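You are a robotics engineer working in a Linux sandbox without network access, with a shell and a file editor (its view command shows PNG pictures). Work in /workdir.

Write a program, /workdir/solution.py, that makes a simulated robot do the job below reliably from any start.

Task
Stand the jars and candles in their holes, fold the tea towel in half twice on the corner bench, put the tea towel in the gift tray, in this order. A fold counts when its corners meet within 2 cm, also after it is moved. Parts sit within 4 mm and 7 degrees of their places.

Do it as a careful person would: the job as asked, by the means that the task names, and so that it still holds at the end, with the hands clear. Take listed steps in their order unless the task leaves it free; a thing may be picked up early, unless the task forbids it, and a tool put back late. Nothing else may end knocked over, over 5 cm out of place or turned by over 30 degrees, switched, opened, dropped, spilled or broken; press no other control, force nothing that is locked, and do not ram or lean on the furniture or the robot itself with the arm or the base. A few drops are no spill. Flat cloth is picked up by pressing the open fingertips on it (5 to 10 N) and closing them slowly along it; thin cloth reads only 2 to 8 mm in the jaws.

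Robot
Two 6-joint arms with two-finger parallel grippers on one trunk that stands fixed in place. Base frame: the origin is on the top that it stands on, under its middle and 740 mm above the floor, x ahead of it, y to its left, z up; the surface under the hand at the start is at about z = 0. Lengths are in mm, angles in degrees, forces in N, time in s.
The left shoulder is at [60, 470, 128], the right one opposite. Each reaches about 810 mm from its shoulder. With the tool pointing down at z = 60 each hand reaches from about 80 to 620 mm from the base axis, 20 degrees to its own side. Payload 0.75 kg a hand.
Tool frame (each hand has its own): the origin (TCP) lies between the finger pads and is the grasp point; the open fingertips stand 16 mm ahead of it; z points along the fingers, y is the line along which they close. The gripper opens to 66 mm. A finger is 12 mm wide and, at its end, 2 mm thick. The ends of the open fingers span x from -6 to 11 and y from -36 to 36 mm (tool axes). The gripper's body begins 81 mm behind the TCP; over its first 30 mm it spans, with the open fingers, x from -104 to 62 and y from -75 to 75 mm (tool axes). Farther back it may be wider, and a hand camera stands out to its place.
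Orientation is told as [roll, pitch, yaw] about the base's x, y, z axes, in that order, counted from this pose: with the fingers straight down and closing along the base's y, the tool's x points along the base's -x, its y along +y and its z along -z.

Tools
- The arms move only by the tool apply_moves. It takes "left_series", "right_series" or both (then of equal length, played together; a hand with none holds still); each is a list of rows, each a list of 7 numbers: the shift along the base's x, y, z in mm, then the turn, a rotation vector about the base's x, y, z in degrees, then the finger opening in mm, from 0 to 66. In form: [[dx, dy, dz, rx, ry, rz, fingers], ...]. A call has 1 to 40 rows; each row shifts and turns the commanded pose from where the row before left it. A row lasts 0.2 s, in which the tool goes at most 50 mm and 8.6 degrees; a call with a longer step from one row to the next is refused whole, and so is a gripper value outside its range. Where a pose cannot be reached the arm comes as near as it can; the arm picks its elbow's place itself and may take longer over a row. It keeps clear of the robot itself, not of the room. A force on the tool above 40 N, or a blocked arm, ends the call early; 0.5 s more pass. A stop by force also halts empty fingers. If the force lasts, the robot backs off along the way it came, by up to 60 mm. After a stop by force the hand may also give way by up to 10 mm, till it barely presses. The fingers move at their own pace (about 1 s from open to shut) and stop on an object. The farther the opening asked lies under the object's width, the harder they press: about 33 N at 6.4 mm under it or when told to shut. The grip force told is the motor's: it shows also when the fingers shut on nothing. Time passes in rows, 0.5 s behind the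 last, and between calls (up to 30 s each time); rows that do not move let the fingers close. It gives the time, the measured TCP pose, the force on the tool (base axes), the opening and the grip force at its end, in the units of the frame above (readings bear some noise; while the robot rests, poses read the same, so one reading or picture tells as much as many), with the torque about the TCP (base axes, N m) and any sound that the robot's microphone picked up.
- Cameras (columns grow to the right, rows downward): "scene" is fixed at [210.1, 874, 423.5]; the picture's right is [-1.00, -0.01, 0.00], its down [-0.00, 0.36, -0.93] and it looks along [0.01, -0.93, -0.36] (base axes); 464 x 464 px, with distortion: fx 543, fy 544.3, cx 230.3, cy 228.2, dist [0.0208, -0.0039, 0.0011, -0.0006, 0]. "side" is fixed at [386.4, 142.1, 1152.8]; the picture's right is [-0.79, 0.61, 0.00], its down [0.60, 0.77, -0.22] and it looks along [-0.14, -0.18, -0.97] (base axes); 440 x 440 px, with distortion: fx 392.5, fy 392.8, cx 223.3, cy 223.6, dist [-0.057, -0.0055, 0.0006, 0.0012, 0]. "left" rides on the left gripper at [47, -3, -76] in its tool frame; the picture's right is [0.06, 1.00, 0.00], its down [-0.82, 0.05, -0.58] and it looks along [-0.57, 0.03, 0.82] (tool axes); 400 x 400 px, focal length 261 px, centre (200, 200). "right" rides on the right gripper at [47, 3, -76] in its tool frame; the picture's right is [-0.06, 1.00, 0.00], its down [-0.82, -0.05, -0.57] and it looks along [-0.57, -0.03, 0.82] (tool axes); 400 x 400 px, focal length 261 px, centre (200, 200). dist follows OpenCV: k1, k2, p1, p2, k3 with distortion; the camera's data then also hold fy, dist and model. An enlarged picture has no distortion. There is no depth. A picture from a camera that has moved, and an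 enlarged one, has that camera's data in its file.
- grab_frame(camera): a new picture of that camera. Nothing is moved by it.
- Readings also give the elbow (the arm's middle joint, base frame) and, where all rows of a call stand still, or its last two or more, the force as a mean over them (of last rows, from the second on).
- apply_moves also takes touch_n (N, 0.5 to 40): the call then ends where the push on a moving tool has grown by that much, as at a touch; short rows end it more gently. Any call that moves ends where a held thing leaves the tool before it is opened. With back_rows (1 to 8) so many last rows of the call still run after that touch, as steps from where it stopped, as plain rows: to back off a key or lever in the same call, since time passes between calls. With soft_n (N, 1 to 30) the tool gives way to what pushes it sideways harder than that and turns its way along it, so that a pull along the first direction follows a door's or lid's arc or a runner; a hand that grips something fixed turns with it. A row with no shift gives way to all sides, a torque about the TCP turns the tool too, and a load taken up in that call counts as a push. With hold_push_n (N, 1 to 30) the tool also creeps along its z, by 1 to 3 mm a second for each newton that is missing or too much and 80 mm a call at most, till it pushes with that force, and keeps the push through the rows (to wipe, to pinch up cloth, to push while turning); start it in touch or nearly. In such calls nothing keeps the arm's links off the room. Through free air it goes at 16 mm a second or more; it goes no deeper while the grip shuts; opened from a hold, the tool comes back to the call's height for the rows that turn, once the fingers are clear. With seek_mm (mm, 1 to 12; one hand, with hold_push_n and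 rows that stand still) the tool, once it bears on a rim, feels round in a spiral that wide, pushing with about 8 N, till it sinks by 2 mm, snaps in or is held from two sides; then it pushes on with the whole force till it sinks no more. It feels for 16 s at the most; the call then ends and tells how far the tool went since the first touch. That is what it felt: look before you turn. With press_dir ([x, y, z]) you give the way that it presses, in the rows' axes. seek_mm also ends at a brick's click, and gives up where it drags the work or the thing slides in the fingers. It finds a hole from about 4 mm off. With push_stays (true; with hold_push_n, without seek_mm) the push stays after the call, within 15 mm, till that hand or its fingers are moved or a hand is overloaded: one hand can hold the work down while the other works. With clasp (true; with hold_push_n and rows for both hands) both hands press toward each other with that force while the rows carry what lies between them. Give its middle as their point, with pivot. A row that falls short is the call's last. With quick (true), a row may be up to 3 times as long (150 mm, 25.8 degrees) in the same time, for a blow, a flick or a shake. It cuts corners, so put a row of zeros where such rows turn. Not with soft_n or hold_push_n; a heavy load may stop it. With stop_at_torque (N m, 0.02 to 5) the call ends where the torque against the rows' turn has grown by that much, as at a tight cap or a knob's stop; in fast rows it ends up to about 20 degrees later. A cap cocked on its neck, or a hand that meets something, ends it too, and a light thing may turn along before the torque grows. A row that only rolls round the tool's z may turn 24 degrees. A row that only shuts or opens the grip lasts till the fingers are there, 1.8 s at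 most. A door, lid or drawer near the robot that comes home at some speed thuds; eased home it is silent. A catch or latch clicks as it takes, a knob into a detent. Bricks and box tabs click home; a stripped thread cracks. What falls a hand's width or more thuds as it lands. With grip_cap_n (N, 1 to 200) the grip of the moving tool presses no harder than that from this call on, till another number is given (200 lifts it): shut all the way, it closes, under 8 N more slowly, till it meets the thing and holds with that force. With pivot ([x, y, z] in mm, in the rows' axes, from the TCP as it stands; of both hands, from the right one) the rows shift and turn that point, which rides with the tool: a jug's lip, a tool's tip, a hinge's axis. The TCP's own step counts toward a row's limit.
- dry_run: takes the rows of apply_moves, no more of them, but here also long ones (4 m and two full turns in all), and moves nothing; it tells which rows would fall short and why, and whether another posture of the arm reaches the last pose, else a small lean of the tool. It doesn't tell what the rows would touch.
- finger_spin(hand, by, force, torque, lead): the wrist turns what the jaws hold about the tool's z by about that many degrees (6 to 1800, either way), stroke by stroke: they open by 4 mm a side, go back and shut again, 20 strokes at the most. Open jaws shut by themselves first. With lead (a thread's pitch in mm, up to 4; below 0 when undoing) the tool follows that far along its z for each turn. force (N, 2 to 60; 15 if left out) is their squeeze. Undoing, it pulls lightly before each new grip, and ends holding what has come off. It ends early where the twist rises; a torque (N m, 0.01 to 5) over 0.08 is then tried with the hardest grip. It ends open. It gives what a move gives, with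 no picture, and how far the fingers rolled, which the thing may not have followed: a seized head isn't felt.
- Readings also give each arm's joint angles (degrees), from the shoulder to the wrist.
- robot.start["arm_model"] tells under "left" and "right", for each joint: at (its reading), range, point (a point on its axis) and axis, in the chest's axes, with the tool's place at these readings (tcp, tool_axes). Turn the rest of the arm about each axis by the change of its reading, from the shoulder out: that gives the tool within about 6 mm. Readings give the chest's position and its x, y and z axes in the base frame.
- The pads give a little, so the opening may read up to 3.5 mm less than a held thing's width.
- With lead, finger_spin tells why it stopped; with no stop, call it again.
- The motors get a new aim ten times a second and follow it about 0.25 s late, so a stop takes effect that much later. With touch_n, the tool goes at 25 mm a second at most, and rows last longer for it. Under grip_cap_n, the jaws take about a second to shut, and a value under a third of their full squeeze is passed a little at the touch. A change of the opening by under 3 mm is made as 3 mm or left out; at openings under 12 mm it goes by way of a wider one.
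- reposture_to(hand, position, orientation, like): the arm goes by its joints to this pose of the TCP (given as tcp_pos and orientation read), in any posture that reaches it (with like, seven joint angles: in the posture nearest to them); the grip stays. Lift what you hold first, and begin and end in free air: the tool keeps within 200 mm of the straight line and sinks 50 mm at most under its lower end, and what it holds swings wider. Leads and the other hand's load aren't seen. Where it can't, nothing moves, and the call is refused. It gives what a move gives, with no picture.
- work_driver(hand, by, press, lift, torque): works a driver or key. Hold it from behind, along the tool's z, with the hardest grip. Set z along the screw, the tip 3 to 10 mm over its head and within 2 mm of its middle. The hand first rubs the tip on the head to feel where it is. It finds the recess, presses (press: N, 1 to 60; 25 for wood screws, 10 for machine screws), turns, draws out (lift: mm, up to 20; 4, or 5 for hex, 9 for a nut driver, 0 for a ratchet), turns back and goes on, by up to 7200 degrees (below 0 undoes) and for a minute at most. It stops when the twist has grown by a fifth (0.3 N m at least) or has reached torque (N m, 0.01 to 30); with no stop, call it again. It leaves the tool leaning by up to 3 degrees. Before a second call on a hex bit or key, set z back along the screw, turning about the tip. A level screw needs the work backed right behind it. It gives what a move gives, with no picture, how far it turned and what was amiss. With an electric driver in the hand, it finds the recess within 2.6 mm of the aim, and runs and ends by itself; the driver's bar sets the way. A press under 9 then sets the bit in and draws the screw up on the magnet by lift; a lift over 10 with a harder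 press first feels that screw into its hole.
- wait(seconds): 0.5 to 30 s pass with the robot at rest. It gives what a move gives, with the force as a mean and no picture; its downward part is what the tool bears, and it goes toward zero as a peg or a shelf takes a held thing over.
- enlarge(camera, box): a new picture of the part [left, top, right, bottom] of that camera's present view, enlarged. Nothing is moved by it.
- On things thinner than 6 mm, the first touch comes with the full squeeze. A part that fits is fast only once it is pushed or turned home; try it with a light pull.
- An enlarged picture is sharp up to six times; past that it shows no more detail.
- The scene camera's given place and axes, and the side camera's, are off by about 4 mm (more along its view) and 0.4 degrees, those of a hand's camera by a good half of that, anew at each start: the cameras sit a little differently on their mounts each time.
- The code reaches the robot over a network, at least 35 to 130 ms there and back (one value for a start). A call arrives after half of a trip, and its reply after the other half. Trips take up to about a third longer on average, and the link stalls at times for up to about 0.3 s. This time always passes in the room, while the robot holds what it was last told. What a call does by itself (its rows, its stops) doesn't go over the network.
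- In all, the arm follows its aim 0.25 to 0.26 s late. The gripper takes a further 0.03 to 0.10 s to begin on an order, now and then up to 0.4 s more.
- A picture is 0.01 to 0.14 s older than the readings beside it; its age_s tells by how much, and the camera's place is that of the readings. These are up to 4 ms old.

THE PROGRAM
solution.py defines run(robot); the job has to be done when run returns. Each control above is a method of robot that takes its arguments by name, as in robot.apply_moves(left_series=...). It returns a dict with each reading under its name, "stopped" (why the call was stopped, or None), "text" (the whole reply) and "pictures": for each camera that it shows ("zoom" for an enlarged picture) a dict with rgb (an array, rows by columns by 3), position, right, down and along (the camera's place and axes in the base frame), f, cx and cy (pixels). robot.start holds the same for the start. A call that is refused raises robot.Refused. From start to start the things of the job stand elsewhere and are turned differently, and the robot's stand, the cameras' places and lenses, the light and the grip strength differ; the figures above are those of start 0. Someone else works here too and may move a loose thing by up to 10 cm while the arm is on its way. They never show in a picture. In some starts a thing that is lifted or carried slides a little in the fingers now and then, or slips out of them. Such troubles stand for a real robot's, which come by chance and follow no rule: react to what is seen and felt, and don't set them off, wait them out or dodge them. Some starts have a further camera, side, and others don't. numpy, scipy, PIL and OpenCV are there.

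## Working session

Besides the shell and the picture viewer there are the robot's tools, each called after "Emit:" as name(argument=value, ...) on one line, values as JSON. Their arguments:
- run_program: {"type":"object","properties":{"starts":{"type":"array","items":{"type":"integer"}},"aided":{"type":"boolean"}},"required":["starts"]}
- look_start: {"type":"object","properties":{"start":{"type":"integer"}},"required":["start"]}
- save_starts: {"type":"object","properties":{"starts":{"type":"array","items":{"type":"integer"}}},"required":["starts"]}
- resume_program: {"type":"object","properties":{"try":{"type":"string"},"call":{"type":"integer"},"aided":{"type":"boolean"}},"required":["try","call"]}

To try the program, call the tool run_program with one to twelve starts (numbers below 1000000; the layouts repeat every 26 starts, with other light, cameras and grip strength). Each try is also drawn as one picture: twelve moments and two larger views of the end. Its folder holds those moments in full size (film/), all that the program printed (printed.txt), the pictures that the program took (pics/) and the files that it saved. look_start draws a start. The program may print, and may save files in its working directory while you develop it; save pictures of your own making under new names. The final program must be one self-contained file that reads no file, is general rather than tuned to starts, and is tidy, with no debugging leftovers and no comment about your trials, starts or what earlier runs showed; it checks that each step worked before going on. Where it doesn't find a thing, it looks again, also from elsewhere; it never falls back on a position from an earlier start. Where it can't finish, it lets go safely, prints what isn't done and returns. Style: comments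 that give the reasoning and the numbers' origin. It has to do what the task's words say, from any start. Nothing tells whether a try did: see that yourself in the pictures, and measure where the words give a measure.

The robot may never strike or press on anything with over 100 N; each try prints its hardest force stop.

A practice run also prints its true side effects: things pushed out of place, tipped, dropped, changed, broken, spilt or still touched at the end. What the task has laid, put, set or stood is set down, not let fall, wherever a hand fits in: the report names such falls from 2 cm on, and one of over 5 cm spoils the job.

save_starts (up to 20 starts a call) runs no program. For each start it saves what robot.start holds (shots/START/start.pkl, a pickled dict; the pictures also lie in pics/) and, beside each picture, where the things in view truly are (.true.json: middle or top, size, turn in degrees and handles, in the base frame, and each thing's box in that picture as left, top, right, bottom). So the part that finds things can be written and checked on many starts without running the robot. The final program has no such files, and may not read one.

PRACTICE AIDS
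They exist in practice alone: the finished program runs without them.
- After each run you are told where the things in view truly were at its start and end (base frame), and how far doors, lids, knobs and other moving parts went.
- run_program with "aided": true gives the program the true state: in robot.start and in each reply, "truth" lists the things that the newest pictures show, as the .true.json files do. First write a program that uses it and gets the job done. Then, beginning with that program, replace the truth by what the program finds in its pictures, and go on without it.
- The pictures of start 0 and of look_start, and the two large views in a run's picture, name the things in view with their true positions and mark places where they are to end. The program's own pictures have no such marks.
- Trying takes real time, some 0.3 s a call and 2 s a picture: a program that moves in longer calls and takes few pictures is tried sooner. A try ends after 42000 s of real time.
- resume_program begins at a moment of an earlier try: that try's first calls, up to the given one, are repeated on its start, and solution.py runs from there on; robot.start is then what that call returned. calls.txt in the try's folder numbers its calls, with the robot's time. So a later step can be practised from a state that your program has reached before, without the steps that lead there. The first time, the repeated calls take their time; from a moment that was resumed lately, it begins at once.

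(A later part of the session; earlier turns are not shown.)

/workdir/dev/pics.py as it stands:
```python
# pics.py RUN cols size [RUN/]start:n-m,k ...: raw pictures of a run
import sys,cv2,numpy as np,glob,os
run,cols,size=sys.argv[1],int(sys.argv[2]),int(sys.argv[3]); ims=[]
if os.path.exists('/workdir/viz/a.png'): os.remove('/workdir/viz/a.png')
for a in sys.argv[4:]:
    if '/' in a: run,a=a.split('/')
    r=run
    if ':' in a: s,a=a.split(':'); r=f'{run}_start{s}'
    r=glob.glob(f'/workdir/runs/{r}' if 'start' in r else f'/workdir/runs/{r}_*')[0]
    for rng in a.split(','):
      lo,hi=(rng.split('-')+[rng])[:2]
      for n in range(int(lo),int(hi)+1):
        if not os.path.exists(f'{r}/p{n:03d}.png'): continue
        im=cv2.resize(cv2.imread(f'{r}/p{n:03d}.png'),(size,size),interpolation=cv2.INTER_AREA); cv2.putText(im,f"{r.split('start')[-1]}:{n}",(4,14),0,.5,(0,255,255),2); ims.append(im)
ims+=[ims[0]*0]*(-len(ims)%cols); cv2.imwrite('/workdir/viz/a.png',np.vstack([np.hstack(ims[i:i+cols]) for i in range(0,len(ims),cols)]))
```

Emit:
run_program(starts=[52,61,62,72,73,74,75,77], aided=true)

```text
start 52: the program ran to its end; ended at 735 s after 445 calls; force stops 0; side effects: none; picture: runs/146_start52/film.png
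truly, at the start (base frame, mm): gift tray middle [329.0, -428.0, 12.0], turned -6.0 degrees; jam jar middle [237.0, 359.0, 33.0], turned 2.0 degrees; jam jar middle [353.0, 343.0, 33.0], turned -19.0 degrees; jam jar middle [413.0, 343.0, 33.0], turned -90.0 degrees; beeswax candle middle [256.0, 276.0, 41.0], turned -90.0 degrees; beeswax candle middle [314.0, 279.0, 41.0], turned 149.0 degrees; beeswax candle middle [393.0, 272.0, 41.0], turned -135.0 degrees; tea towel middle [373.0, 5.0, 21.0], its own corners [[387.0, 121.0, 2.0], [318.0, -9.0, 1.0], [394.0, -110.0, 1.0], [404.0, 79.0, 1.0]], 24% lying open; corner bench top [300.0, -22.0, 0.0], turned -90.0 degrees; gift tray top [323.0, -484.0, 6.0], turned -6.0 degrees; plywood goods board middle [330.0, 312.0, 5.0], turned -90.0 degrees; green t-shirt middle [378.0, 510.0, 35.0], its own corners (two of the hem, then the upper outer ends) [[281.0, 489.0, 2.0], [371.0, 475.0, 1.0], [450.0, 439.0, 1.0], [344.0, 608.0, 1.0]], the middle of its top edge [476.0, 549.0, 8.0], 22% lying open
truly, at the end (base frame, mm): gift tray middle [331.0, -427.0, 12.0], turned -6.0 degrees; jam jar middle [419.0, -313.0, 33.0], turned -74.0 degrees; jam jar middle [345.0, -306.0, 33.0], turned -110.0 degrees; jam jar middle [270.0, -298.0, 33.0], turned 179.0 degrees; beeswax candle middle [338.0, -365.0, 41.0], turned 175.0 degrees; beeswax candle middle [412.0, -373.0, 41.0], turned 59.0 degrees; beeswax candle middle [263.0, -357.0, 41.0], turned 130.0 degrees; tea towel middle [319.0, -490.0, 10.0], its own corners [[404.0, -564.0, 7.0], [406.0, -561.0, 10.0], [403.0, -563.0, 13.0], [407.0, -558.0, 14.0]], 26% lying open; corner bench top [300.0, -22.0, 0.0], turned -90.0 degrees; gift tray top [325.0, -484.0, 6.0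], turned -6.0 degrees; plywood goods board middle [329.0, 312.0, 5.0], turned -90.0 degrees; green t-shirt middle [378.0, 510.0, 35.0], its own corners (two of the hem, then the upper outer ends) [[281.0, 489.0, 2.0], [371.0, 475.0, 1.0], [450.0, 439.0, 1.0], [344.0, 608.0, 1.0]], the middle of its top edge [476.0, 549.0, 8.0], 22% lying open

start 61: the program ran to its end; ended at 956 s after 537 calls; force stops 0; side effects: none; picture: runs/146_start61/film.png
truly, at the start (base frame, mm): gift tray middle [327.0, -303.0, 12.0], turned 157.0 degrees; jam jar middle [295.0, 295.0, 33.0], turned -171.0 degrees; jam jar middle [380.0, 270.0, 33.0], turned 83.0 degrees; jam jar middle [459.0, 285.0, 33.0], turned -93.0 degrees; beeswax candle middle [315.0, 240.0, 41.0], turned 51.0 degrees; beeswax candle middle [381.0, 221.0, 41.0], turned -93.0 degrees; beeswax candle middle [455.0, 217.0, 41.0], turned -93.0 degrees; tea towel middle [395.0, -53.0, 22.0], its own corners [[411.0, 55.0, 1.0], [348.0, -68.0, 1.0], [418.0, -161.0, 1.0], [480.0, 23.0, 1.0]], 23% lying open; corner bench top [350.0, -72.0, 0.0], turned -90.0 degrees; gift tray top [349.0, -250.0, 6.0], turned 157.0 degrees; plywood goods board middle [383.0, 257.0, 5.0], turned -93.0 degrees; green t-shirt middle [428.0, 460.0, 35.0], its own corners (two of the hem, then the upper outer ends) [[331.0, 439.0, 2.0], [421.0, 425.0, 1.0], [500.0, 389.0, 1.0], [394.0, 558.0, 1.0]], the middle of its top edge [526.0, 499.0, 8.0], 22% lying open
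truly, at the end (base frame, mm): gift tray middle [331.0, -296.0, 12.0], turned 162.0 degrees; jam jar middle [365.0, -436.0, 33.0], turned 85.0 degrees; jam jar middle [222.0, -389.0, 33.0], turned 3.0 degrees; jam jar middle [294.0, -413.0, 33.0], turned 180.0 degrees; beeswax candle middle [384.0, -379.0, 41.0], turned -31.0 degrees; beeswax candle middle [241.0, -333.0, 41.0], turned -159.0 degrees; beeswax candle middle [312.0, -356.0, 41.0], turned 178.0 degrees; tea towel middle [345.0, -248.0, 10.0], its own corners [[402.0, -344.0, 7.0], [408.0, -341.0, 8.0], [403.0, -345.0, 12.0], [412.0, -337.0, 12.0]], 27% lying open; corner bench top [350.0, -72.0, 0.0], turned -90.0 degrees; gift tray top [349.0, -242.0, 6.0], turned 162.0 degrees; plywood goods board middle [383.0, 257.0, 5.0], turned -93.0 degrees; green t-shirt middle [428.0, 460.0, 35.0], its own corners (two of the hem, then the upper outer ends) [[331.0, 439.0, 2.0], [421.0, 425.0, 1.0], [500.0, 389.0, 1.0], [394.0, 558.0, 1.0]], the middle of its top edge [526.0, 499.0, 8.0], 22% lying open

start 62: the program ran to its end; ended at 901 s after 505 calls; force stops 0; side effects: none; picture: runs/146_start62/film.png
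truly, at the start (base frame, mm): gift tray middle [358.0, -174.0, 12.0], turned 144.0 degrees; jam jar middle [310.0, 367.0, 33.0], turned -83.0 degrees; jam jar middle [384.0, 376.0, 33.0], turned -83.0 degrees; jam jar middle [458.0, 396.0, 33.0], turned 84.0 degrees; beeswax candle middle [355.0, 316.0, 41.0], turned -87.0 degrees; beeswax candle middle [416.0, 328.0, 41.0], turned 104.0 degrees; beeswax candle middle [496.0, 300.0, 41.0], turned 111.0 degrees; tea towel middle [421.0, 91.0, 24.0], its own corners [[440.0, 201.0, 1.0], [372.0, 74.0, 3.0], [413.0, -22.0, 1.0], [511.0, 130.0, 22.0]], 18% lying open; corner bench top [350.0, 28.0, 0.0], turned -90.0 degrees; gift tray top [391.0, -128.0, 6.0], turned 144.0 degrees; plywood goods board middle [388.0, 344.0, 5.0], turned -83.0 degrees
truly, at the end (base frame, mm): gift tray middle [353.0, -175.0, 12.0], turned 144.0 degrees; jam jar middle [341.0, -317.0, 33.0], turned 170.0 degrees; jam jar middle [280.0, -273.0, 33.0], turned -125.0 degrees; jam jar middle [220.0, -228.0, 33.0], turned 32.0 degrees; beeswax candle middle [316.0, -225.0, 41.0], turned 119.0 degrees; beeswax candle middle [256.0, -181.0, 41.0], turned 1.0 degrees; beeswax candle middle [376.0, -269.0, 41.0], turned -8.0 degrees; tea towel middle [381.0, -120.0, 10.0], its own corners [[406.0, -227.0, 7.0], [408.0, -231.0, 9.0], [402.0, -231.0, 10.0], [414.0, -226.0, 12.0]], 26% lying open; corner bench top [350.0, 28.0, 0.0], turned -90.0 degrees; gift tray top [387.0, -129.0, 6.0], turned 144.0 degrees; plywood goods board middle [388.0, 344.0, 5.0], turned -83.0 degrees; green t-shirt middle [428.0, 560.0, 35.0], its own corners (two of the hem, then the upper outer ends) [[331.0, 539.0, 2.0], [421.0, 525.0, 1.0], [500.0, 489.0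, 1.0], [394.0, 658.0, 1.0]], the middle of its top edge [526.0, 599.0, 8.0], 22% lying open

start 72: the program ran to its end; ended at 1242 s after 637 calls; force stops 0; side effects: none; picture: runs/146_start72/film.png
truly, at the start (base frame, mm): gift tray middle [388.0, -351.0, 12.0], turned 86.0 degrees; jam jar middle [289.0, 297.0, 33.0], turned -23.0 degrees; jam jar middle [366.0, 295.0, 33.0], turned -124.0 degrees; jam jar middle [459.0, 262.0, 33.0], turned 20.0 degrees; beeswax candle middle [330.0, 232.0, 41.0], turned 167.0 degrees; beeswax candle middle [368.0, 212.0, 41.0], turned -97.0 degrees; beeswax candle middle [419.0, 216.0, 41.0], turned 87.0 degrees; tea towel middle [381.0, -17.0, 23.0], its own corners [[401.0, 87.0, 2.0], [331.0, -36.0, 1.0], [391.0, -148.0, 1.0], [469.0, 39.0, 1.0]], 23% lying open; corner bench top [350.0, -72.0, 0.0], turned -90.0 degrees; gift tray top [445.0, -355.0, 6.0], turned 86.0 degrees; plywood goods board middle [372.0, 247.0, 5.0], turned -97.0 degrees
truly, at the end (base frame, mm): gift tray middle [394.0, -356.0, 12.0], turned 87.0 degrees; jam jar middle [269.0, -424.0, 33.0], turned -132.0 degrees; jam jar middle [277.0, -275.0, 33.0], turned 133.0 degrees; jam jar middle [273.0, -350.0, 33.0], turned -74.0 degrees; beeswax candle middle [328.0, -428.0, 41.0], turned 48.0 degrees; beeswax candle middle [332.0, -353.0, 41.0], turned 147.0 degrees; beeswax candle middle [337.0, -278.0, 41.0], turned -42.0 degrees; tea towel middle [455.0, -353.0, 10.0], its own corners [[378.0, -436.0, 7.0], [378.0, -440.0, 10.0], [374.0, -433.0, 11.0], [384.0, -438.0, 13.0]], 26% lying open; corner bench top [350.0, -72.0, 0.0], turned -90.0 degrees; gift tray top [451.0, -360.0, 6.0], turned 87.0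 degrees; plywood goods board middle [372.0, 247.0, 5.0], turned -97.0 degrees; green t-shirt middle [428.0, 460.0, 35.0], its own corners (two of the hem, then the upper outer ends) [[331.0, 439.0, 2.0], [421.0, 425.0, 1.0], [500.0, 389.0, 1.0], [394.0, 558.0, 1.0]], the middle of its top edge [526.0, 499.0, 8.0], 22% lying open

start 73: the program ran to its end; ended at 941 s after 540 calls; force stops 0; side effects: none; picture: runs/146_start73/film.png
truly, at the start (base frame, mm): gift tray middle [326.0, -363.0, 12.0], turned 108.0 degrees; jam jar middle [289.0, 301.0, 33.0], turned 97.0 degrees; jam jar middle [381.0, 309.0, 33.0], turned -88.0 degrees; jam jar middle [440.0, 326.0, 33.0], turned -110.0 degrees; beeswax candle middle [320.0, 254.0, 41.0], turned -118.0 degrees; beeswax candle middle [384.0, 241.0, 41.0], turned -88.0 degrees; beeswax candle middle [434.0, 222.0, 41.0], turned -12.0 degrees; tea towel middle [475.0, -61.0, 21.0], its own corners [[501.0, 56.0, 2.0], [413.0, -67.0, 1.0], [435.0, -168.0, 1.0], [551.0, -5.0, 1.0]], 24% lying open; corner bench top [350.0, -72.0, 0.0], turned -90.0 degrees; gift tray top [380.0, -346.0, 6.0], turned 108.0 degrees; plywood goods board middle [383.0, 277.0, 5.0], turned -88.0 degrees; green t-shirt middle [428.0, 460.0, 35.0], its own corners (two of the hem, then the upper outer ends) [[331.0, 439.0, 2.0], [421.0, 425.0, 1.0], [500.0, 389.0, 1.0], [394.0, 558.0, 1.0]], the middle of its top edge [526.0, 499.0, 8.0], 22% lying open
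truly, at the end (base frame, mm): gift tray middle [326.0, -363.0, 12.0], turned 106.0 degrees; jam jar middle [230.0, -469.0, 33.0], turned -17.0 degrees; jam jar middle [188.0, -325.0, 33.0], turned -154.0 degrees; jam jar middle [209.0, -396.0, 33.0], turned 82.0 degrees; beeswax candle middle [287.0, -452.0, 41.0], turned 140.0 degrees; beeswax candle middle [246.0, -308.0, 41.0], turned -160.0 degrees; beeswax candle middle [267.0, -380.0, 41.0], turned -117.0 degrees; tea towel middle [383.0, -333.0, 10.0], its own corners [[345.0, -440.0, 7.0], [345.0, -443.0, 10.0], [338.0, -435.0, 11.0], [355.0, -438.0, 12.0]], 26% lying open; corner bench top [350.0, -72.0, 0.0], turned -90.0 degrees; gift tray top [381.0, -347.0, 6.0], turned 106.0 degrees; plywood goods board middle [382.0, 277.0, 5.0], turned -88.0 degrees; green t-shirt middle [428.0, 460.0, 35.0], its own corners (two of the hem, then the upper outer ends) [[331.0, 439.0, 2.0], [421.0, 425.0, 1.0], [500.0, 389.0, 1.0], [394.0, 558.0, 1.0]], the middle of its top edge [526.0, 499.0, 8.0], 22% lying open

start 74: the program ran to its end; ended at 1030 s after 548 calls; force stops 0; side effects: none; picture: runs/146_start74/film.png
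truly, at the start (base frame, mm): gift tray middle [336.0, -287.0, 12.0], turned 164.0 degrees; jam jar middle [262.0, 286.0, 33.0], turned -81.0 degrees; jam jar middle [335.0, 298.0, 33.0], turned -81.0 degrees; jam jar middle [408.0, 310.0, 33.0], turned -81.0 degrees; beeswax candle middle [377.0, 229.0, 41.0], turned -38.0 degrees; beeswax candle middle [313.0, 234.0, 41.0], turned -169.0 degrees; beeswax candle middle [419.0, 243.0, 41.0], turned -81.0 degrees; tea towel middle [373.0, 5.0, 21.0], its own corners [[387.0, 120.0, 2.0], [318.0, -9.0, 1.0], [394.0, -110.0, 1.0], [404.0, 79.0, 1.0]], 24% lying open; corner bench top [300.0, -22.0, 0.0], turned -90.0 degrees; gift tray top [351.0, -232.0, 6.0], turned 164.0 degrees; plywood goods board middle [340.0, 267.0, 5.0], turned -81.0 degrees; green t-shirt middle [379.0, 510.0, 35.0], its own corners (two of the hem, then the upper outer ends) [[281.0, 488.0, 2.0], [371.0, 475.0, 1.0], [450.0, 439.0, 1.0], [344.0, 608.0, 1.0]], the middle of its top edge [476.0, 549.0, 8.0], 22% lying open
truly, at the end (base frame, mm): gift tray middle [337.0, -292.0, 12.0], turned 165.0 degrees; jam jar middle [377.0, -430.0, 33.0], turned 145.0 degrees; jam jar middle [233.0, -390.0, 33.0], turned 136.0 degrees; jam jar middle [305.0, -410.0, 33.0], turned 142.0 degrees; beeswax candle middle [320.0, -352.0, 41.0], turned -145.0 degrees; beeswax candle middle [393.0, -372.0, 41.0], turned 59.0 degrees; beeswax candle middle [248.0, -332.0, 41.0], turned -152.0 degrees; tea towel middle [366.0, -245.0, 15.0], its own corners [[445.0, -263.0, 7.0], [400.0, -342.0, 16.0], [413.0, -343.0, 16.0], [429.0, -336.0, 8.0]], 24% lying open; corner bench top [300.0, -22.0, 0.0], turned -90.0 degrees; gift tray top [352.0, -237.0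, 6.0], turned 165.0 degrees; plywood goods board middle [340.0, 267.0, 5.0], turned -81.0 degrees; green t-shirt middle [379.0, 510.0, 35.0], its own corners (two of the hem, then the upper outer ends) [[281.0, 488.0, 2.0], [371.0, 475.0, 1.0], [450.0, 439.0, 1.0], [344.0, 608.0, 1.0]], the middle of its top edge [476.0, 549.0, 8.0], 22% lying open

start 75: the program ran to its end; ended at 1097 s after 560 calls; force stops 0; side effects: none; picture: runs/146_start75/film.png
truly, at the start (base frame, mm): gift tray middle [331.0, -347.0, 12.0], turned 115.0 degrees; jam jar middle [310.0, 311.0, 33.0], turned -95.0 degrees; jam jar middle [383.0, 305.0, 33.0], turned -95.0 degrees; jam jar middle [457.0, 299.0, 33.0], turned -95.0 degrees; beeswax candle middle [414.0, 224.0, 41.0], turned 171.0 degrees; beeswax candle middle [323.0, 251.0, 41.0], turned 5.0 degrees; beeswax candle middle [509.0, 352.0, 35.0], turned -148.0 degrees; tea towel middle [448.0, -4.0, 21.0], its own corners [[470.0, 111.0, 2.0], [389.0, -17.0, 2.0], [438.0, -114.0, 1.0], [508.0, 51.0, 1.0]], 21% lying open; corner bench top [350.0, -72.0, 0.0], turned -90.0 degrees; gift tray top [383.0, -323.0, 6.0], turned 115.0 degrees; plywood goods board middle [380.0, 273.0, 5.0], turned -95.0 degrees; green t-shirt middle [429.0, 460.0, 35.0], its own corners (two of the hem, then the upper outer ends) [[331.0, 438.0, 2.0], [421.0, 425.0, 1.0], [500.0, 389.0, 1.0], [394.0, 558.0, 1.0]], the middle of its top edge [526.0, 499.0, 8.0], 22% lying open
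truly, at the end (base frame, mm): gift tray middle [384.0, -363.0, 12.0], turned 114.0 degrees; jam jar middle [303.0, -482.0, 33.0], turned 135.0 degrees; jam jar middle [242.0, -344.0, 33.0], turned -156.0 degrees; jam jar middle [273.0, -414.0, 33.0], turned 109.0 degrees; beeswax candle middle [328.0, -389.0, 41.0], turned 64.0 degrees; beeswax candle middle [358.0, -457.0, 41.0], turned -111.0 degrees; beeswax candle middle [297.0, -320.0, 41.0], turned 103.0 degrees; tea towel middle [432.0, 16.0, 4.0], its own corners [[539.0, -27.0, 2.0], [535.0, -30.0, 12.0], [526.0, -35.0, 8.0], [521.0, -25.0, 9.0]], 26% lying open; corner bench top [350.0, -72.0, 0.0], turned -90.0 degrees; gift tray top [436.0, -340.0, 6.0], turned 114.0 degrees; plywood goods board middle [380.0, 273.0, 5.0], turned -95.0 degrees; green t-shirt middle [429.0, 460.0, 35.0], its own corners (two of the hem, then the upper outer ends) [[331.0, 438.0, 2.0], [421.0, 425.0, 1.0], [500.0, 389.0, 1.0], [394.0, 558.0, 1.0]], the middle of its top edge [526.0, 499.0, 8.0], 22% lying open
Stopped: the arms are in each other's way. Not done: fold the tea towel twice and put it in the tray; put the tray back and check it.

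start 77: the program ran to its end; ended at 1015 s after 562 calls; force stops 0; side effects: none; picture: runs/146_start77/film.png
truly, at the start (base frame, mm): gift tray middle [347.0, -204.0, 12.0], turned -15.0 degrees; jam jar middle [317.0, 364.0, 33.0], turned -83.0 degrees; jam jar middle [391.0, 373.0, 33.0], turned -83.0 degrees; jam jar middle [464.0, 381.0, 33.0], turned -83.0 degrees; beeswax candle middle [438.0, 331.0, 41.0], turned -74.0 degrees; beeswax candle middle [399.0, 305.0, 41.0], turned -83.0 degrees; beeswax candle middle [482.0, 330.0, 41.0], turned -29.0 degrees; tea towel middle [472.0, 8.0, 22.0], its own corners [[505.0, 115.0, 2.0], [416.0, 3.0, 2.0], [432.0, -110.0, 24.0], [556.0, 55.0, 2.0]], 22% lying open; corner bench top [350.0, 28.0, 0.0], turned -90.0 degrees; gift tray top [332.0, -259.0, 6.0], turned -15.0 degrees; plywood goods board middle [394.0, 341.0, 5.0], turned -83.0 degrees
truly, at the end (base frame, mm): gift tray middle [345.0, -209.0, 12.0], turned -14.0 degrees; jam jar middle [301.0, -73.0, 33.0], turned -166.0 degrees; jam jar middle [375.0, -91.0, 33.0], turned -166.0 degrees; jam jar middle [447.0, -109.0, 33.0], turned -155.0 degrees; beeswax candle middle [360.0, -149.0, 41.0], turned -153.0 degrees; beeswax candle middle [287.0, -131.0, 41.0], turned 154.0 degrees; beeswax candle middle [433.0, -168.0, 41.0], turned -105.0 degrees; tea towel middle [319.0, -266.0, 9.0], its own corners [[387.0, -352.0, 7.0], [388.0, -354.0, 9.0], [389.0, -356.0, 11.0], [394.0, -349.0, 11.0]], 27% lying open; corner bench top [350.0, 28.0, 0.0], turned -90.0 degrees; gift tray top [331.0, -264.0, 6.0], turned -14.0 degrees; plywood goods board middle [394.0, 341.0, 5.0], turned -83.0 degrees; green t-shirt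 middle [429.0, 560.0, 35.0], its own corners (two of the hem, then the upper outer ends) [[331.0, 538.0, 2.0], [421.0, 525.0, 1.0], [500.0, 489.0, 1.0], [394.0, 658.0, 1.0]], the middle of its top edge [526.0, 599.0, 8.0], 22% lying open
```

```bash
cd /workdir; for s in 74 75; do echo == $s; awk '/PARTS DONE/{p=1} p' runs/146_start$s/notes.txt | grep -v -E "LOOK|sight" | cut -c1-200 | tail -17; done
```

```text
== 74
#415 t739 hang_out [C-1(294,-38,0)L135,C1(454,-142,0)L84] -> True open 43.5 44.0
#420 t744 FLAT {l:Layer(225,-6,0)a4.3n7s-1.2, r:Layer(223,-6,0)a4.2n8s-0.8} up ears [3, 4]
#433 t783 fold_across {l:Layer(225,-6,0)a4.3n7s-1.2, r:Layer(223,-6,0)a4.2n8s-0.8} -> (305,8,0) open 23.8 23.8
#435 t789 HALF [122] Half(304,10,0)a-0 n9 miss6 off-1.0 c198/198 (205,145,4) (203,144,6) (203,-127,3) (205,-129,2) gaps [3, 3, 274, 271, 272, 273]
#443 t826 HALF [123] Half(362,15,0)a-88 n8 miss6 off1.8 c196/198 (479,121,6) (479,122,8) (226,100,2) (226,99,1) gaps [2, 1, 254, 254, 253, 254]
#473 t876 fold_over Half(362,15,0)a-88 n8 miss6 off1.8 c196/198 -> None open 20.5 20.5
#475 t882 QUARTER [128] ('(427,18,0)', 1, 141, 208, 0.94) (485,117,4) (486,119,6) (491,104,7) (488,101,9) gaps [3, 4, 17, 15, 14, 18]
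#483 t907 QUARTER [129] ('(438,18,0)', -78, 141, 210, 0.94) (545,-28,4) (545,-29,6) (532,-37,8) (530,-33,9) gaps [2, 4, 16, 15, 16, 15]
#492 t923 SLIP ['stow', 'take_quarter', 'sweep'] 1.1 65.9
#494 t926 set_down -> None open 43.7 65.9
#496 t929 QUARTER [132] ('(439,18,0)', -78, 142, 210, 0.92) (546,-28,4) (546,-29,6) (534,-37,9) (532,-33,10) gaps [2, 4, 16, 14, 15, 15]
#502 t941 set_down -> None open 43.7 65.9
#504 t944 QUARTER [135] ('(439,18,0)', -78, 142, 210, 0.92) (546,-28,4) (546,-29,6) (534,-37,9) (532,-33,10) gaps [2, 4, 16, 14, 15, 15]
#529 t988 take_quarter Quarter 44 -> Scoop open 24.3 3.0
#536 t1008 QUARTER [138] ('(363,-305,0)', 63, 137, 202, 0.91) (437,-322,7) (391,-401,17) (405,-401,16) (420,-395,8) gaps [91, 18, 74, 14, 85, 30]
#547 t1028 QUARTER [141] ('(369,-246,0)', 63, 137, 201, 0.91) (445,-263,7) (400,-342,16) (413,-343,16) (429,-336,8) gaps [91, 19, 74, 13, 86, 30]
#548 t1030 END
== 75
#502 t961 fold_over Half(359,22,0)a-89 n9 miss4 off-2.8 c196/197 -> None open 20.2 20.5
#504 t967 QUARTER [135] ('(419,19,0)', -1, 140, 203, 0.93) (485,118,1) (489,115,11) (492,108,8) (483,107,10) gaps [11, 9, 14, 8, 14, 10]
#510 t985 REACH left  row 1: joint 2 at its end (1 is at the shoulder); short by 14.0 mm and
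#512 t994 QUARTER [136] ('(428,17,0)', -78, 140, 207, 0.92) (539,-27,2) (535,-30,12) (526,-35,8) (521,-25,9) gaps [11, 11, 19, 11, 16, 15]
#518 t1004 set_down -> None open 43.9 65.9
#520 t1008 QUARTER [139] ('(428,20,0)', -78, 141, 208, 0.92) (539,-27,2) (535,-30,12) (526,-35,8) (521,-25,9) gaps [11, 11, 19, 11, 16, 15]
#526 t1021 set_down -> None open 43.9 65.9
#528 t1025 QUARTER [142] ('(428,20,0)', -78, 141, 208, 0.92) (539,-27,2) (535,-30,12) (526,-35,8) (521,-25,9) gaps [11, 11, 19, 11, 16, 15]
#534 t1039 set_down -> None open 43.9 65.9
#536 t1042 QUARTER [145] ('(428,20,0)', -78, 141, 208, 0.92) (539,-27,2) (535,-30,12) (526,-35,8) (521,-25,9) gaps [11, 11, 19, 11, 16, 15]
#542 t1056 set_down -> None open 43.9 65.9
#544 t1060 QUARTER [148] ('(428,20,0)', -78, 141, 208, 0.92) (539,-27,2) (535,-30,12) (526,-35,8) (521,-25,9) gaps [11, 11, 19, 11, 16, 15]
#550 t1073 set_down -> None open 43.9 65.9
#552 t1077 QUARTER [151] ('(428,20,0)', -78, 141, 209, 0.92) (539,-27,2) (535,-30,12) (526,-35,8) (521,-25,9) gaps [11, 11, 19, 11, 16, 15]
#557 t1084 TROUBLE the arms are in each other's way
#559 t1091 set_down -> None open 43.9 43.9
#560 t1097 END
```

```bash
cd /workdir && for s in 52 61 62 72 73 77; do echo == $s; grep -E "PARTS DONE|HALF|QUARTER|SLIP|REACH|take_quarter|open_ear|hang_out|shake|TROUBLE" runs/146_start$s/notes.txt | sed -e 's/(\([-0-9]*,[-0-9]*,[-0-9]*\)) (.*) gaps/gaps/' -e 's/hang_out .*->/hang/' -e 's/ open .*//' | cut -c1-110 | awk '{$1="";printf "%s;", $0} END{print ""}' | sed -e 's/QUARTER \[[0-9]*\]/Q/g' -e 's/HALF \[[0-9]*\] Half/H/g'; done
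```

```text
== 52
 t396 PARTS DONE; t463 hang True; t533 H(302,24,0)a-1 n9 miss8 off-3.0 c198/198 gaps [3, 4, 274, 273, 272, 275]; t561 H(339,54,0)a-84 n9 miss6 off-0.8 c196/196 gaps [5, 5, 262, 265, 260, 267]; t580 SLIP ['fold_again', 'fold_over', 'carry'] 65.9 0.0; t586 H(338,53,0)a-84 n9 miss9 off-0.5 c196/194 gaps [5, 5, 263, 266, 262, 267]; t640 Q ('(398,64,0)', 1, 138, 204, 0.94) gaps [5, 4, 9, 7, 7, 10]; t660 Q ('(400,46,0)', -79, 137, 202, 0.94) gaps [5, 2, 7, 4, 5, 6]; t706 take_quarter Quarter 26 -> Scoop; t728 Q ('(314,-484,0)', 264, 139, 204, 0.94) gaps [4, 6, 9, 4, 6, 5]; t733 Q ('(315,-484,0)', 264, 139, 204, 0.94) gaps [4, 6, 9, 4, 6, 5];
== 61
 t474 PARTS DONE; t546 hang True; t586 hang True; t610 open_ear right Layer(210,6,0)a1.5n12s-0.8 -> True; t650 hang True; t721 H(303,15,0)a-2 n9 miss7 off1.0 c198/198 gaps [6, 2, 274, 270, 272, 272]; t752 H(340,15,0)a-91 n9 miss10 off1.5 c198/200 gaps [4, 3, 274, 271, 273, 272]; t768 SLIP ['fold_again', 'fold_over', 'sweep'] 65.8 0.3; t776 H(338,10,0)a-89 n9 miss8 off2.0 c196/194 gaps [5, 2, 270, 269, 272, 267]; t800 H(350,16,0)a-94 n9 miss9 off1.8 c198/194 gaps [5, 3, 272, 271, 274, 269]; t852 Q ('(417,13,0)', -1, 143, 200, 0.96) gaps [3, 13, 12, 5, 5, 9]; t876 Q ('(424,11,0)', -75, 141, 205, 0.95) gaps [2, 14, 13, 6, 6, 11]; t916 take_quarter Quarter 26 -> Scoop; t937 Q ('(457,-298,0)', 63, 141, 205, 0.94) gaps [6, 12, 13, 7, 5, 7]; t954 Q ('(344,-241,0)', 67, 142, 204, 0.94) gaps [6, 12, 13, 7, 5, 6];
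== 62
 t453 PARTS DONE; t526 hang True; t564 hang True; t602 hang True; t666 H(303,45,0)a-1 n9 miss12 off-6.5 c196/198 gaps [7, 6, 273, 269, 267, 275]; t692 H(343,47,0)a-77 n9 miss9 off-4.0 c196/194 gaps [9, 4, 265, 264, 262, 267]; t707 H(335,59,0)a-82 n9 miss18 off-3.2 c197/191 gaps [8, 4, 270, 269, 268, 272]; t723 H(336,61,0)a-85 n9 miss12 off-2.8 c197/195 gaps [8, 4, 272, 271, 268, 275]; t776 Q ('(393,70,0)', 7, 144, 201, 0.95) gaps [7, 8, 18, 9, 15, 14]; t799 Q ('(387,52,0)', -75, 144, 201, 0.95) gaps [6, 7, 13, 6, 12, 8]; t840 take_quarter Quarter 26 -> Scoop; t862 Q ('(414,-285,0)', 48, 142, 203, 0.91) gaps [4, 13, 9, 6, 6, 8]; t898 Q ('(381,-116,0)', 47, 142, 203, 0.92) gaps [4, 13, 9, 6, 6, 8];
== 72
 t445 PARTS DONE; t515 hang True; t554 hang True; t579 open_ear right Layer(210,-35,0)a2.4n12s-1.7 -> True; t637 hang True; t708 H(298,-20,0)a-0 n9 miss2 off-18.8 c198/196 gaps [10, 5, 273, 271, 268, 276]; t750 hang True; t870 hang True; t910 hang True; t950 hang True; t1020 H(298,-20,0)a-1 n9 miss12 off-5.0 c198/198 gaps [7, 5, 276, 273, 271, 278]; t1055 H(350,10,0)a-87 n9 miss10 off-3.0 c194/197 gaps [8, 4, 265, 265, 260, 269]; t1071 H(355,13,0)a-93 n9 miss8 off-3.0 c195/198 gaps [7, 4, 262, 263, 258, 267]; t1127 Q ('(410,8,0)', 0, 138, 199, 0.97) gaps [7, 4, 12, 5, 10, 9]; t1144 REACH left row 2: the arm is stretched; short by 8.0 mm and 0.0 degrees); t1152 Q ('(408,-7,0)', -73, 139, 201, 0.96) gaps [5, 4, 8, 3, 7, 6]; t1193 take_quarter Quarter 26 -> Scoop; t1216 Q ('(448,-412,0)', -10, 141, 205, 0.93) gaps [5, 11, 8, 7, 6, 6]; t1238 Q ('(458,-351,0)', -8, 142, 205, 0.93) gaps [5, 11, 8, 8, 6, 7];
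== 73
 t563 PARTS DONE; t629 hang True; t699 H(304,6,0)a-1 n9 miss6 off-2.0 c196/196 gaps [4, 4, 271, 273, 273, 271]; t730 H(355,23,0)a-90 n8 miss3 off-2.5 c196/194 gaps [5, 4, 252, 257, 254, 255]; t748 SLIP ['fold_again', 'fold_over', 'carry'] 65.9 0.0; t754 H(353,21,0)a-90 n8 miss8 off-3.0 c196/192 gaps [5, 4, 253, 258, 254, 257]; t771 SLIP ['fold_again', 'fold_over', 'sweep'] 65.9 0.0; t778 H(347,17,0)a-91 n9 miss5 off-1.0 c194/194 gaps [5, 3, 254, 258, 255, 257]; t833 Q ('(407,15,0)', 0, 142, 202, 0.95) gaps [3, 10, 5, 5, 7, 5]; t850 REACH left row 2: the arm is stretched; short by 18.0 mm and 0.0 degrees); t858 Q ('(414,3,0)', -77, 141, 203, 0.96) gaps [3, 9, 5, 5, 7, 5]; t897 take_quarter Quarter 26 -> Scoop; t919 Q ('(425,-315,0)', 14, 143, 205, 0.93) gaps [3, 17, 11, 10, 10, 11]; t937 Q ('(382,-328,0)', 14, 143, 206, 0.93) gaps [4, 17, 11, 10, 9, 11];
== 77
 t538 PARTS DONE; t610 hang True; t650 hang True; t676 open_ear right Layer(207,46,0)a-5.2n10s-0.5 -> True; t718 hang True; t788 H(299,25,0)a-2 n9 miss13 off-5.2 c198/197 gaps [4, 8, 274, 270, 269, 275]; t817 H(344,52,0)a-81 n9 miss9 off-5.2 c196/198 gaps [8, 8, 262, 261, 257, 266]; t832 H(341,55,0)a-82 n9 miss9 off-4.2 c195/196 gaps [6, 7, 260, 261, 257, 264]; t848 H(336,61,0)a-86 n9 miss11 off-5.0 c196/196 gaps [5, 8, 271, 269, 266, 274]; t902 Q ('(398,64,0)', 9, 142, 202, 0.96) gaps [3, 5, 4, 1, 4, 6]; t926 Q ('(408,43,0)', -76, 142, 205, 0.92) gaps [5, 6, 5, 2, 8, 4]; t969 take_quarter Quarter 26 -> Scoop; t990 Q ('(311,-421,0)', 253, 141, 203, 0.94) gaps [3, 8, 8, 3, 6, 8]; t1013 Q ('(318,-264,0)', 253, 141, 203, 0.94) gaps [3, 8, 8, 3, 6, 8];
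```

```bash
cd /workdir && grep -E "sight|SLIP" runs/146_start74/notes.txt | tail -5 | cut -c1-110; grep -E "sight|SLIP" runs/146_start75/notes.txt | tail -4 | cut -c1-110; for s in 52 61 62 72 73 77; do grep "sight" runs/146_start$s/notes.txt | tail -1 | cut -c1-50; done; python3 dev/pics.py 146 4 400 74:129,131,134,137,138 75:136,138 73:0
```

```text
#487 t914 sight [131] -> {l:(0,7,0)} open (545,-28,4) (545,-29,6) (532,-37,8) (530,-33,9) gaps [2, 4, 16, 15, 
#492 t923 SLIP ['stow', 'take_quarter', 'sweep'] 1.1 65.9
#500 t938 sight [134] -> {l:None} open (546,-28,4) (546,-29,6) (534,-37,9) (532,-33,10) gaps [2, 4, 16, 14, 15
#500 t938 SLIP ['stow', 'take_quarter', 'sight'] 65.6 65.9
#508 t954 sight [137] -> {l:(-2,-2,0)} open (546,-28,4) (546,-29,6) (534,-37,9) (532,-33,10) gaps [2, 4, 16, 1
#540 t1053 sight [147] -> {l:None} open (539,-27,2) (535,-30,12) (526,-35,8) (521,-25,9) gaps [11, 11, 19, 11,
#540 t1053 SLIP ['stow', 'take_quarter', 'sight'] 65.9 65.9
#548 t1070 sight [150] -> {l:None} open (539,-27,2) (535,-30,12) (526,-35,8) (521,-25,9) gaps [11, 11, 19, 11,
#548 t1070 SLIP ['stow', 'take_quarter', 'sight'] 65.9 65.9
#411 t673 sight [112] -> {l:(4,0,0)} open (514,0,1
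#497 t883 sight [136] -> {l:(6,0,0)} open (532,-36
#453 t806 sight [119] -> {l:(5,0,0)} open (502,18,
#597 t1159 sight [166] -> {l:(8,-1,0)} open (525,-
#500 t865 sight [126] -> {l:(-0,-0,0)} open (524,-
#521 t934 sight [140] -> {l:(3,-1,0)} open (512,6,
```

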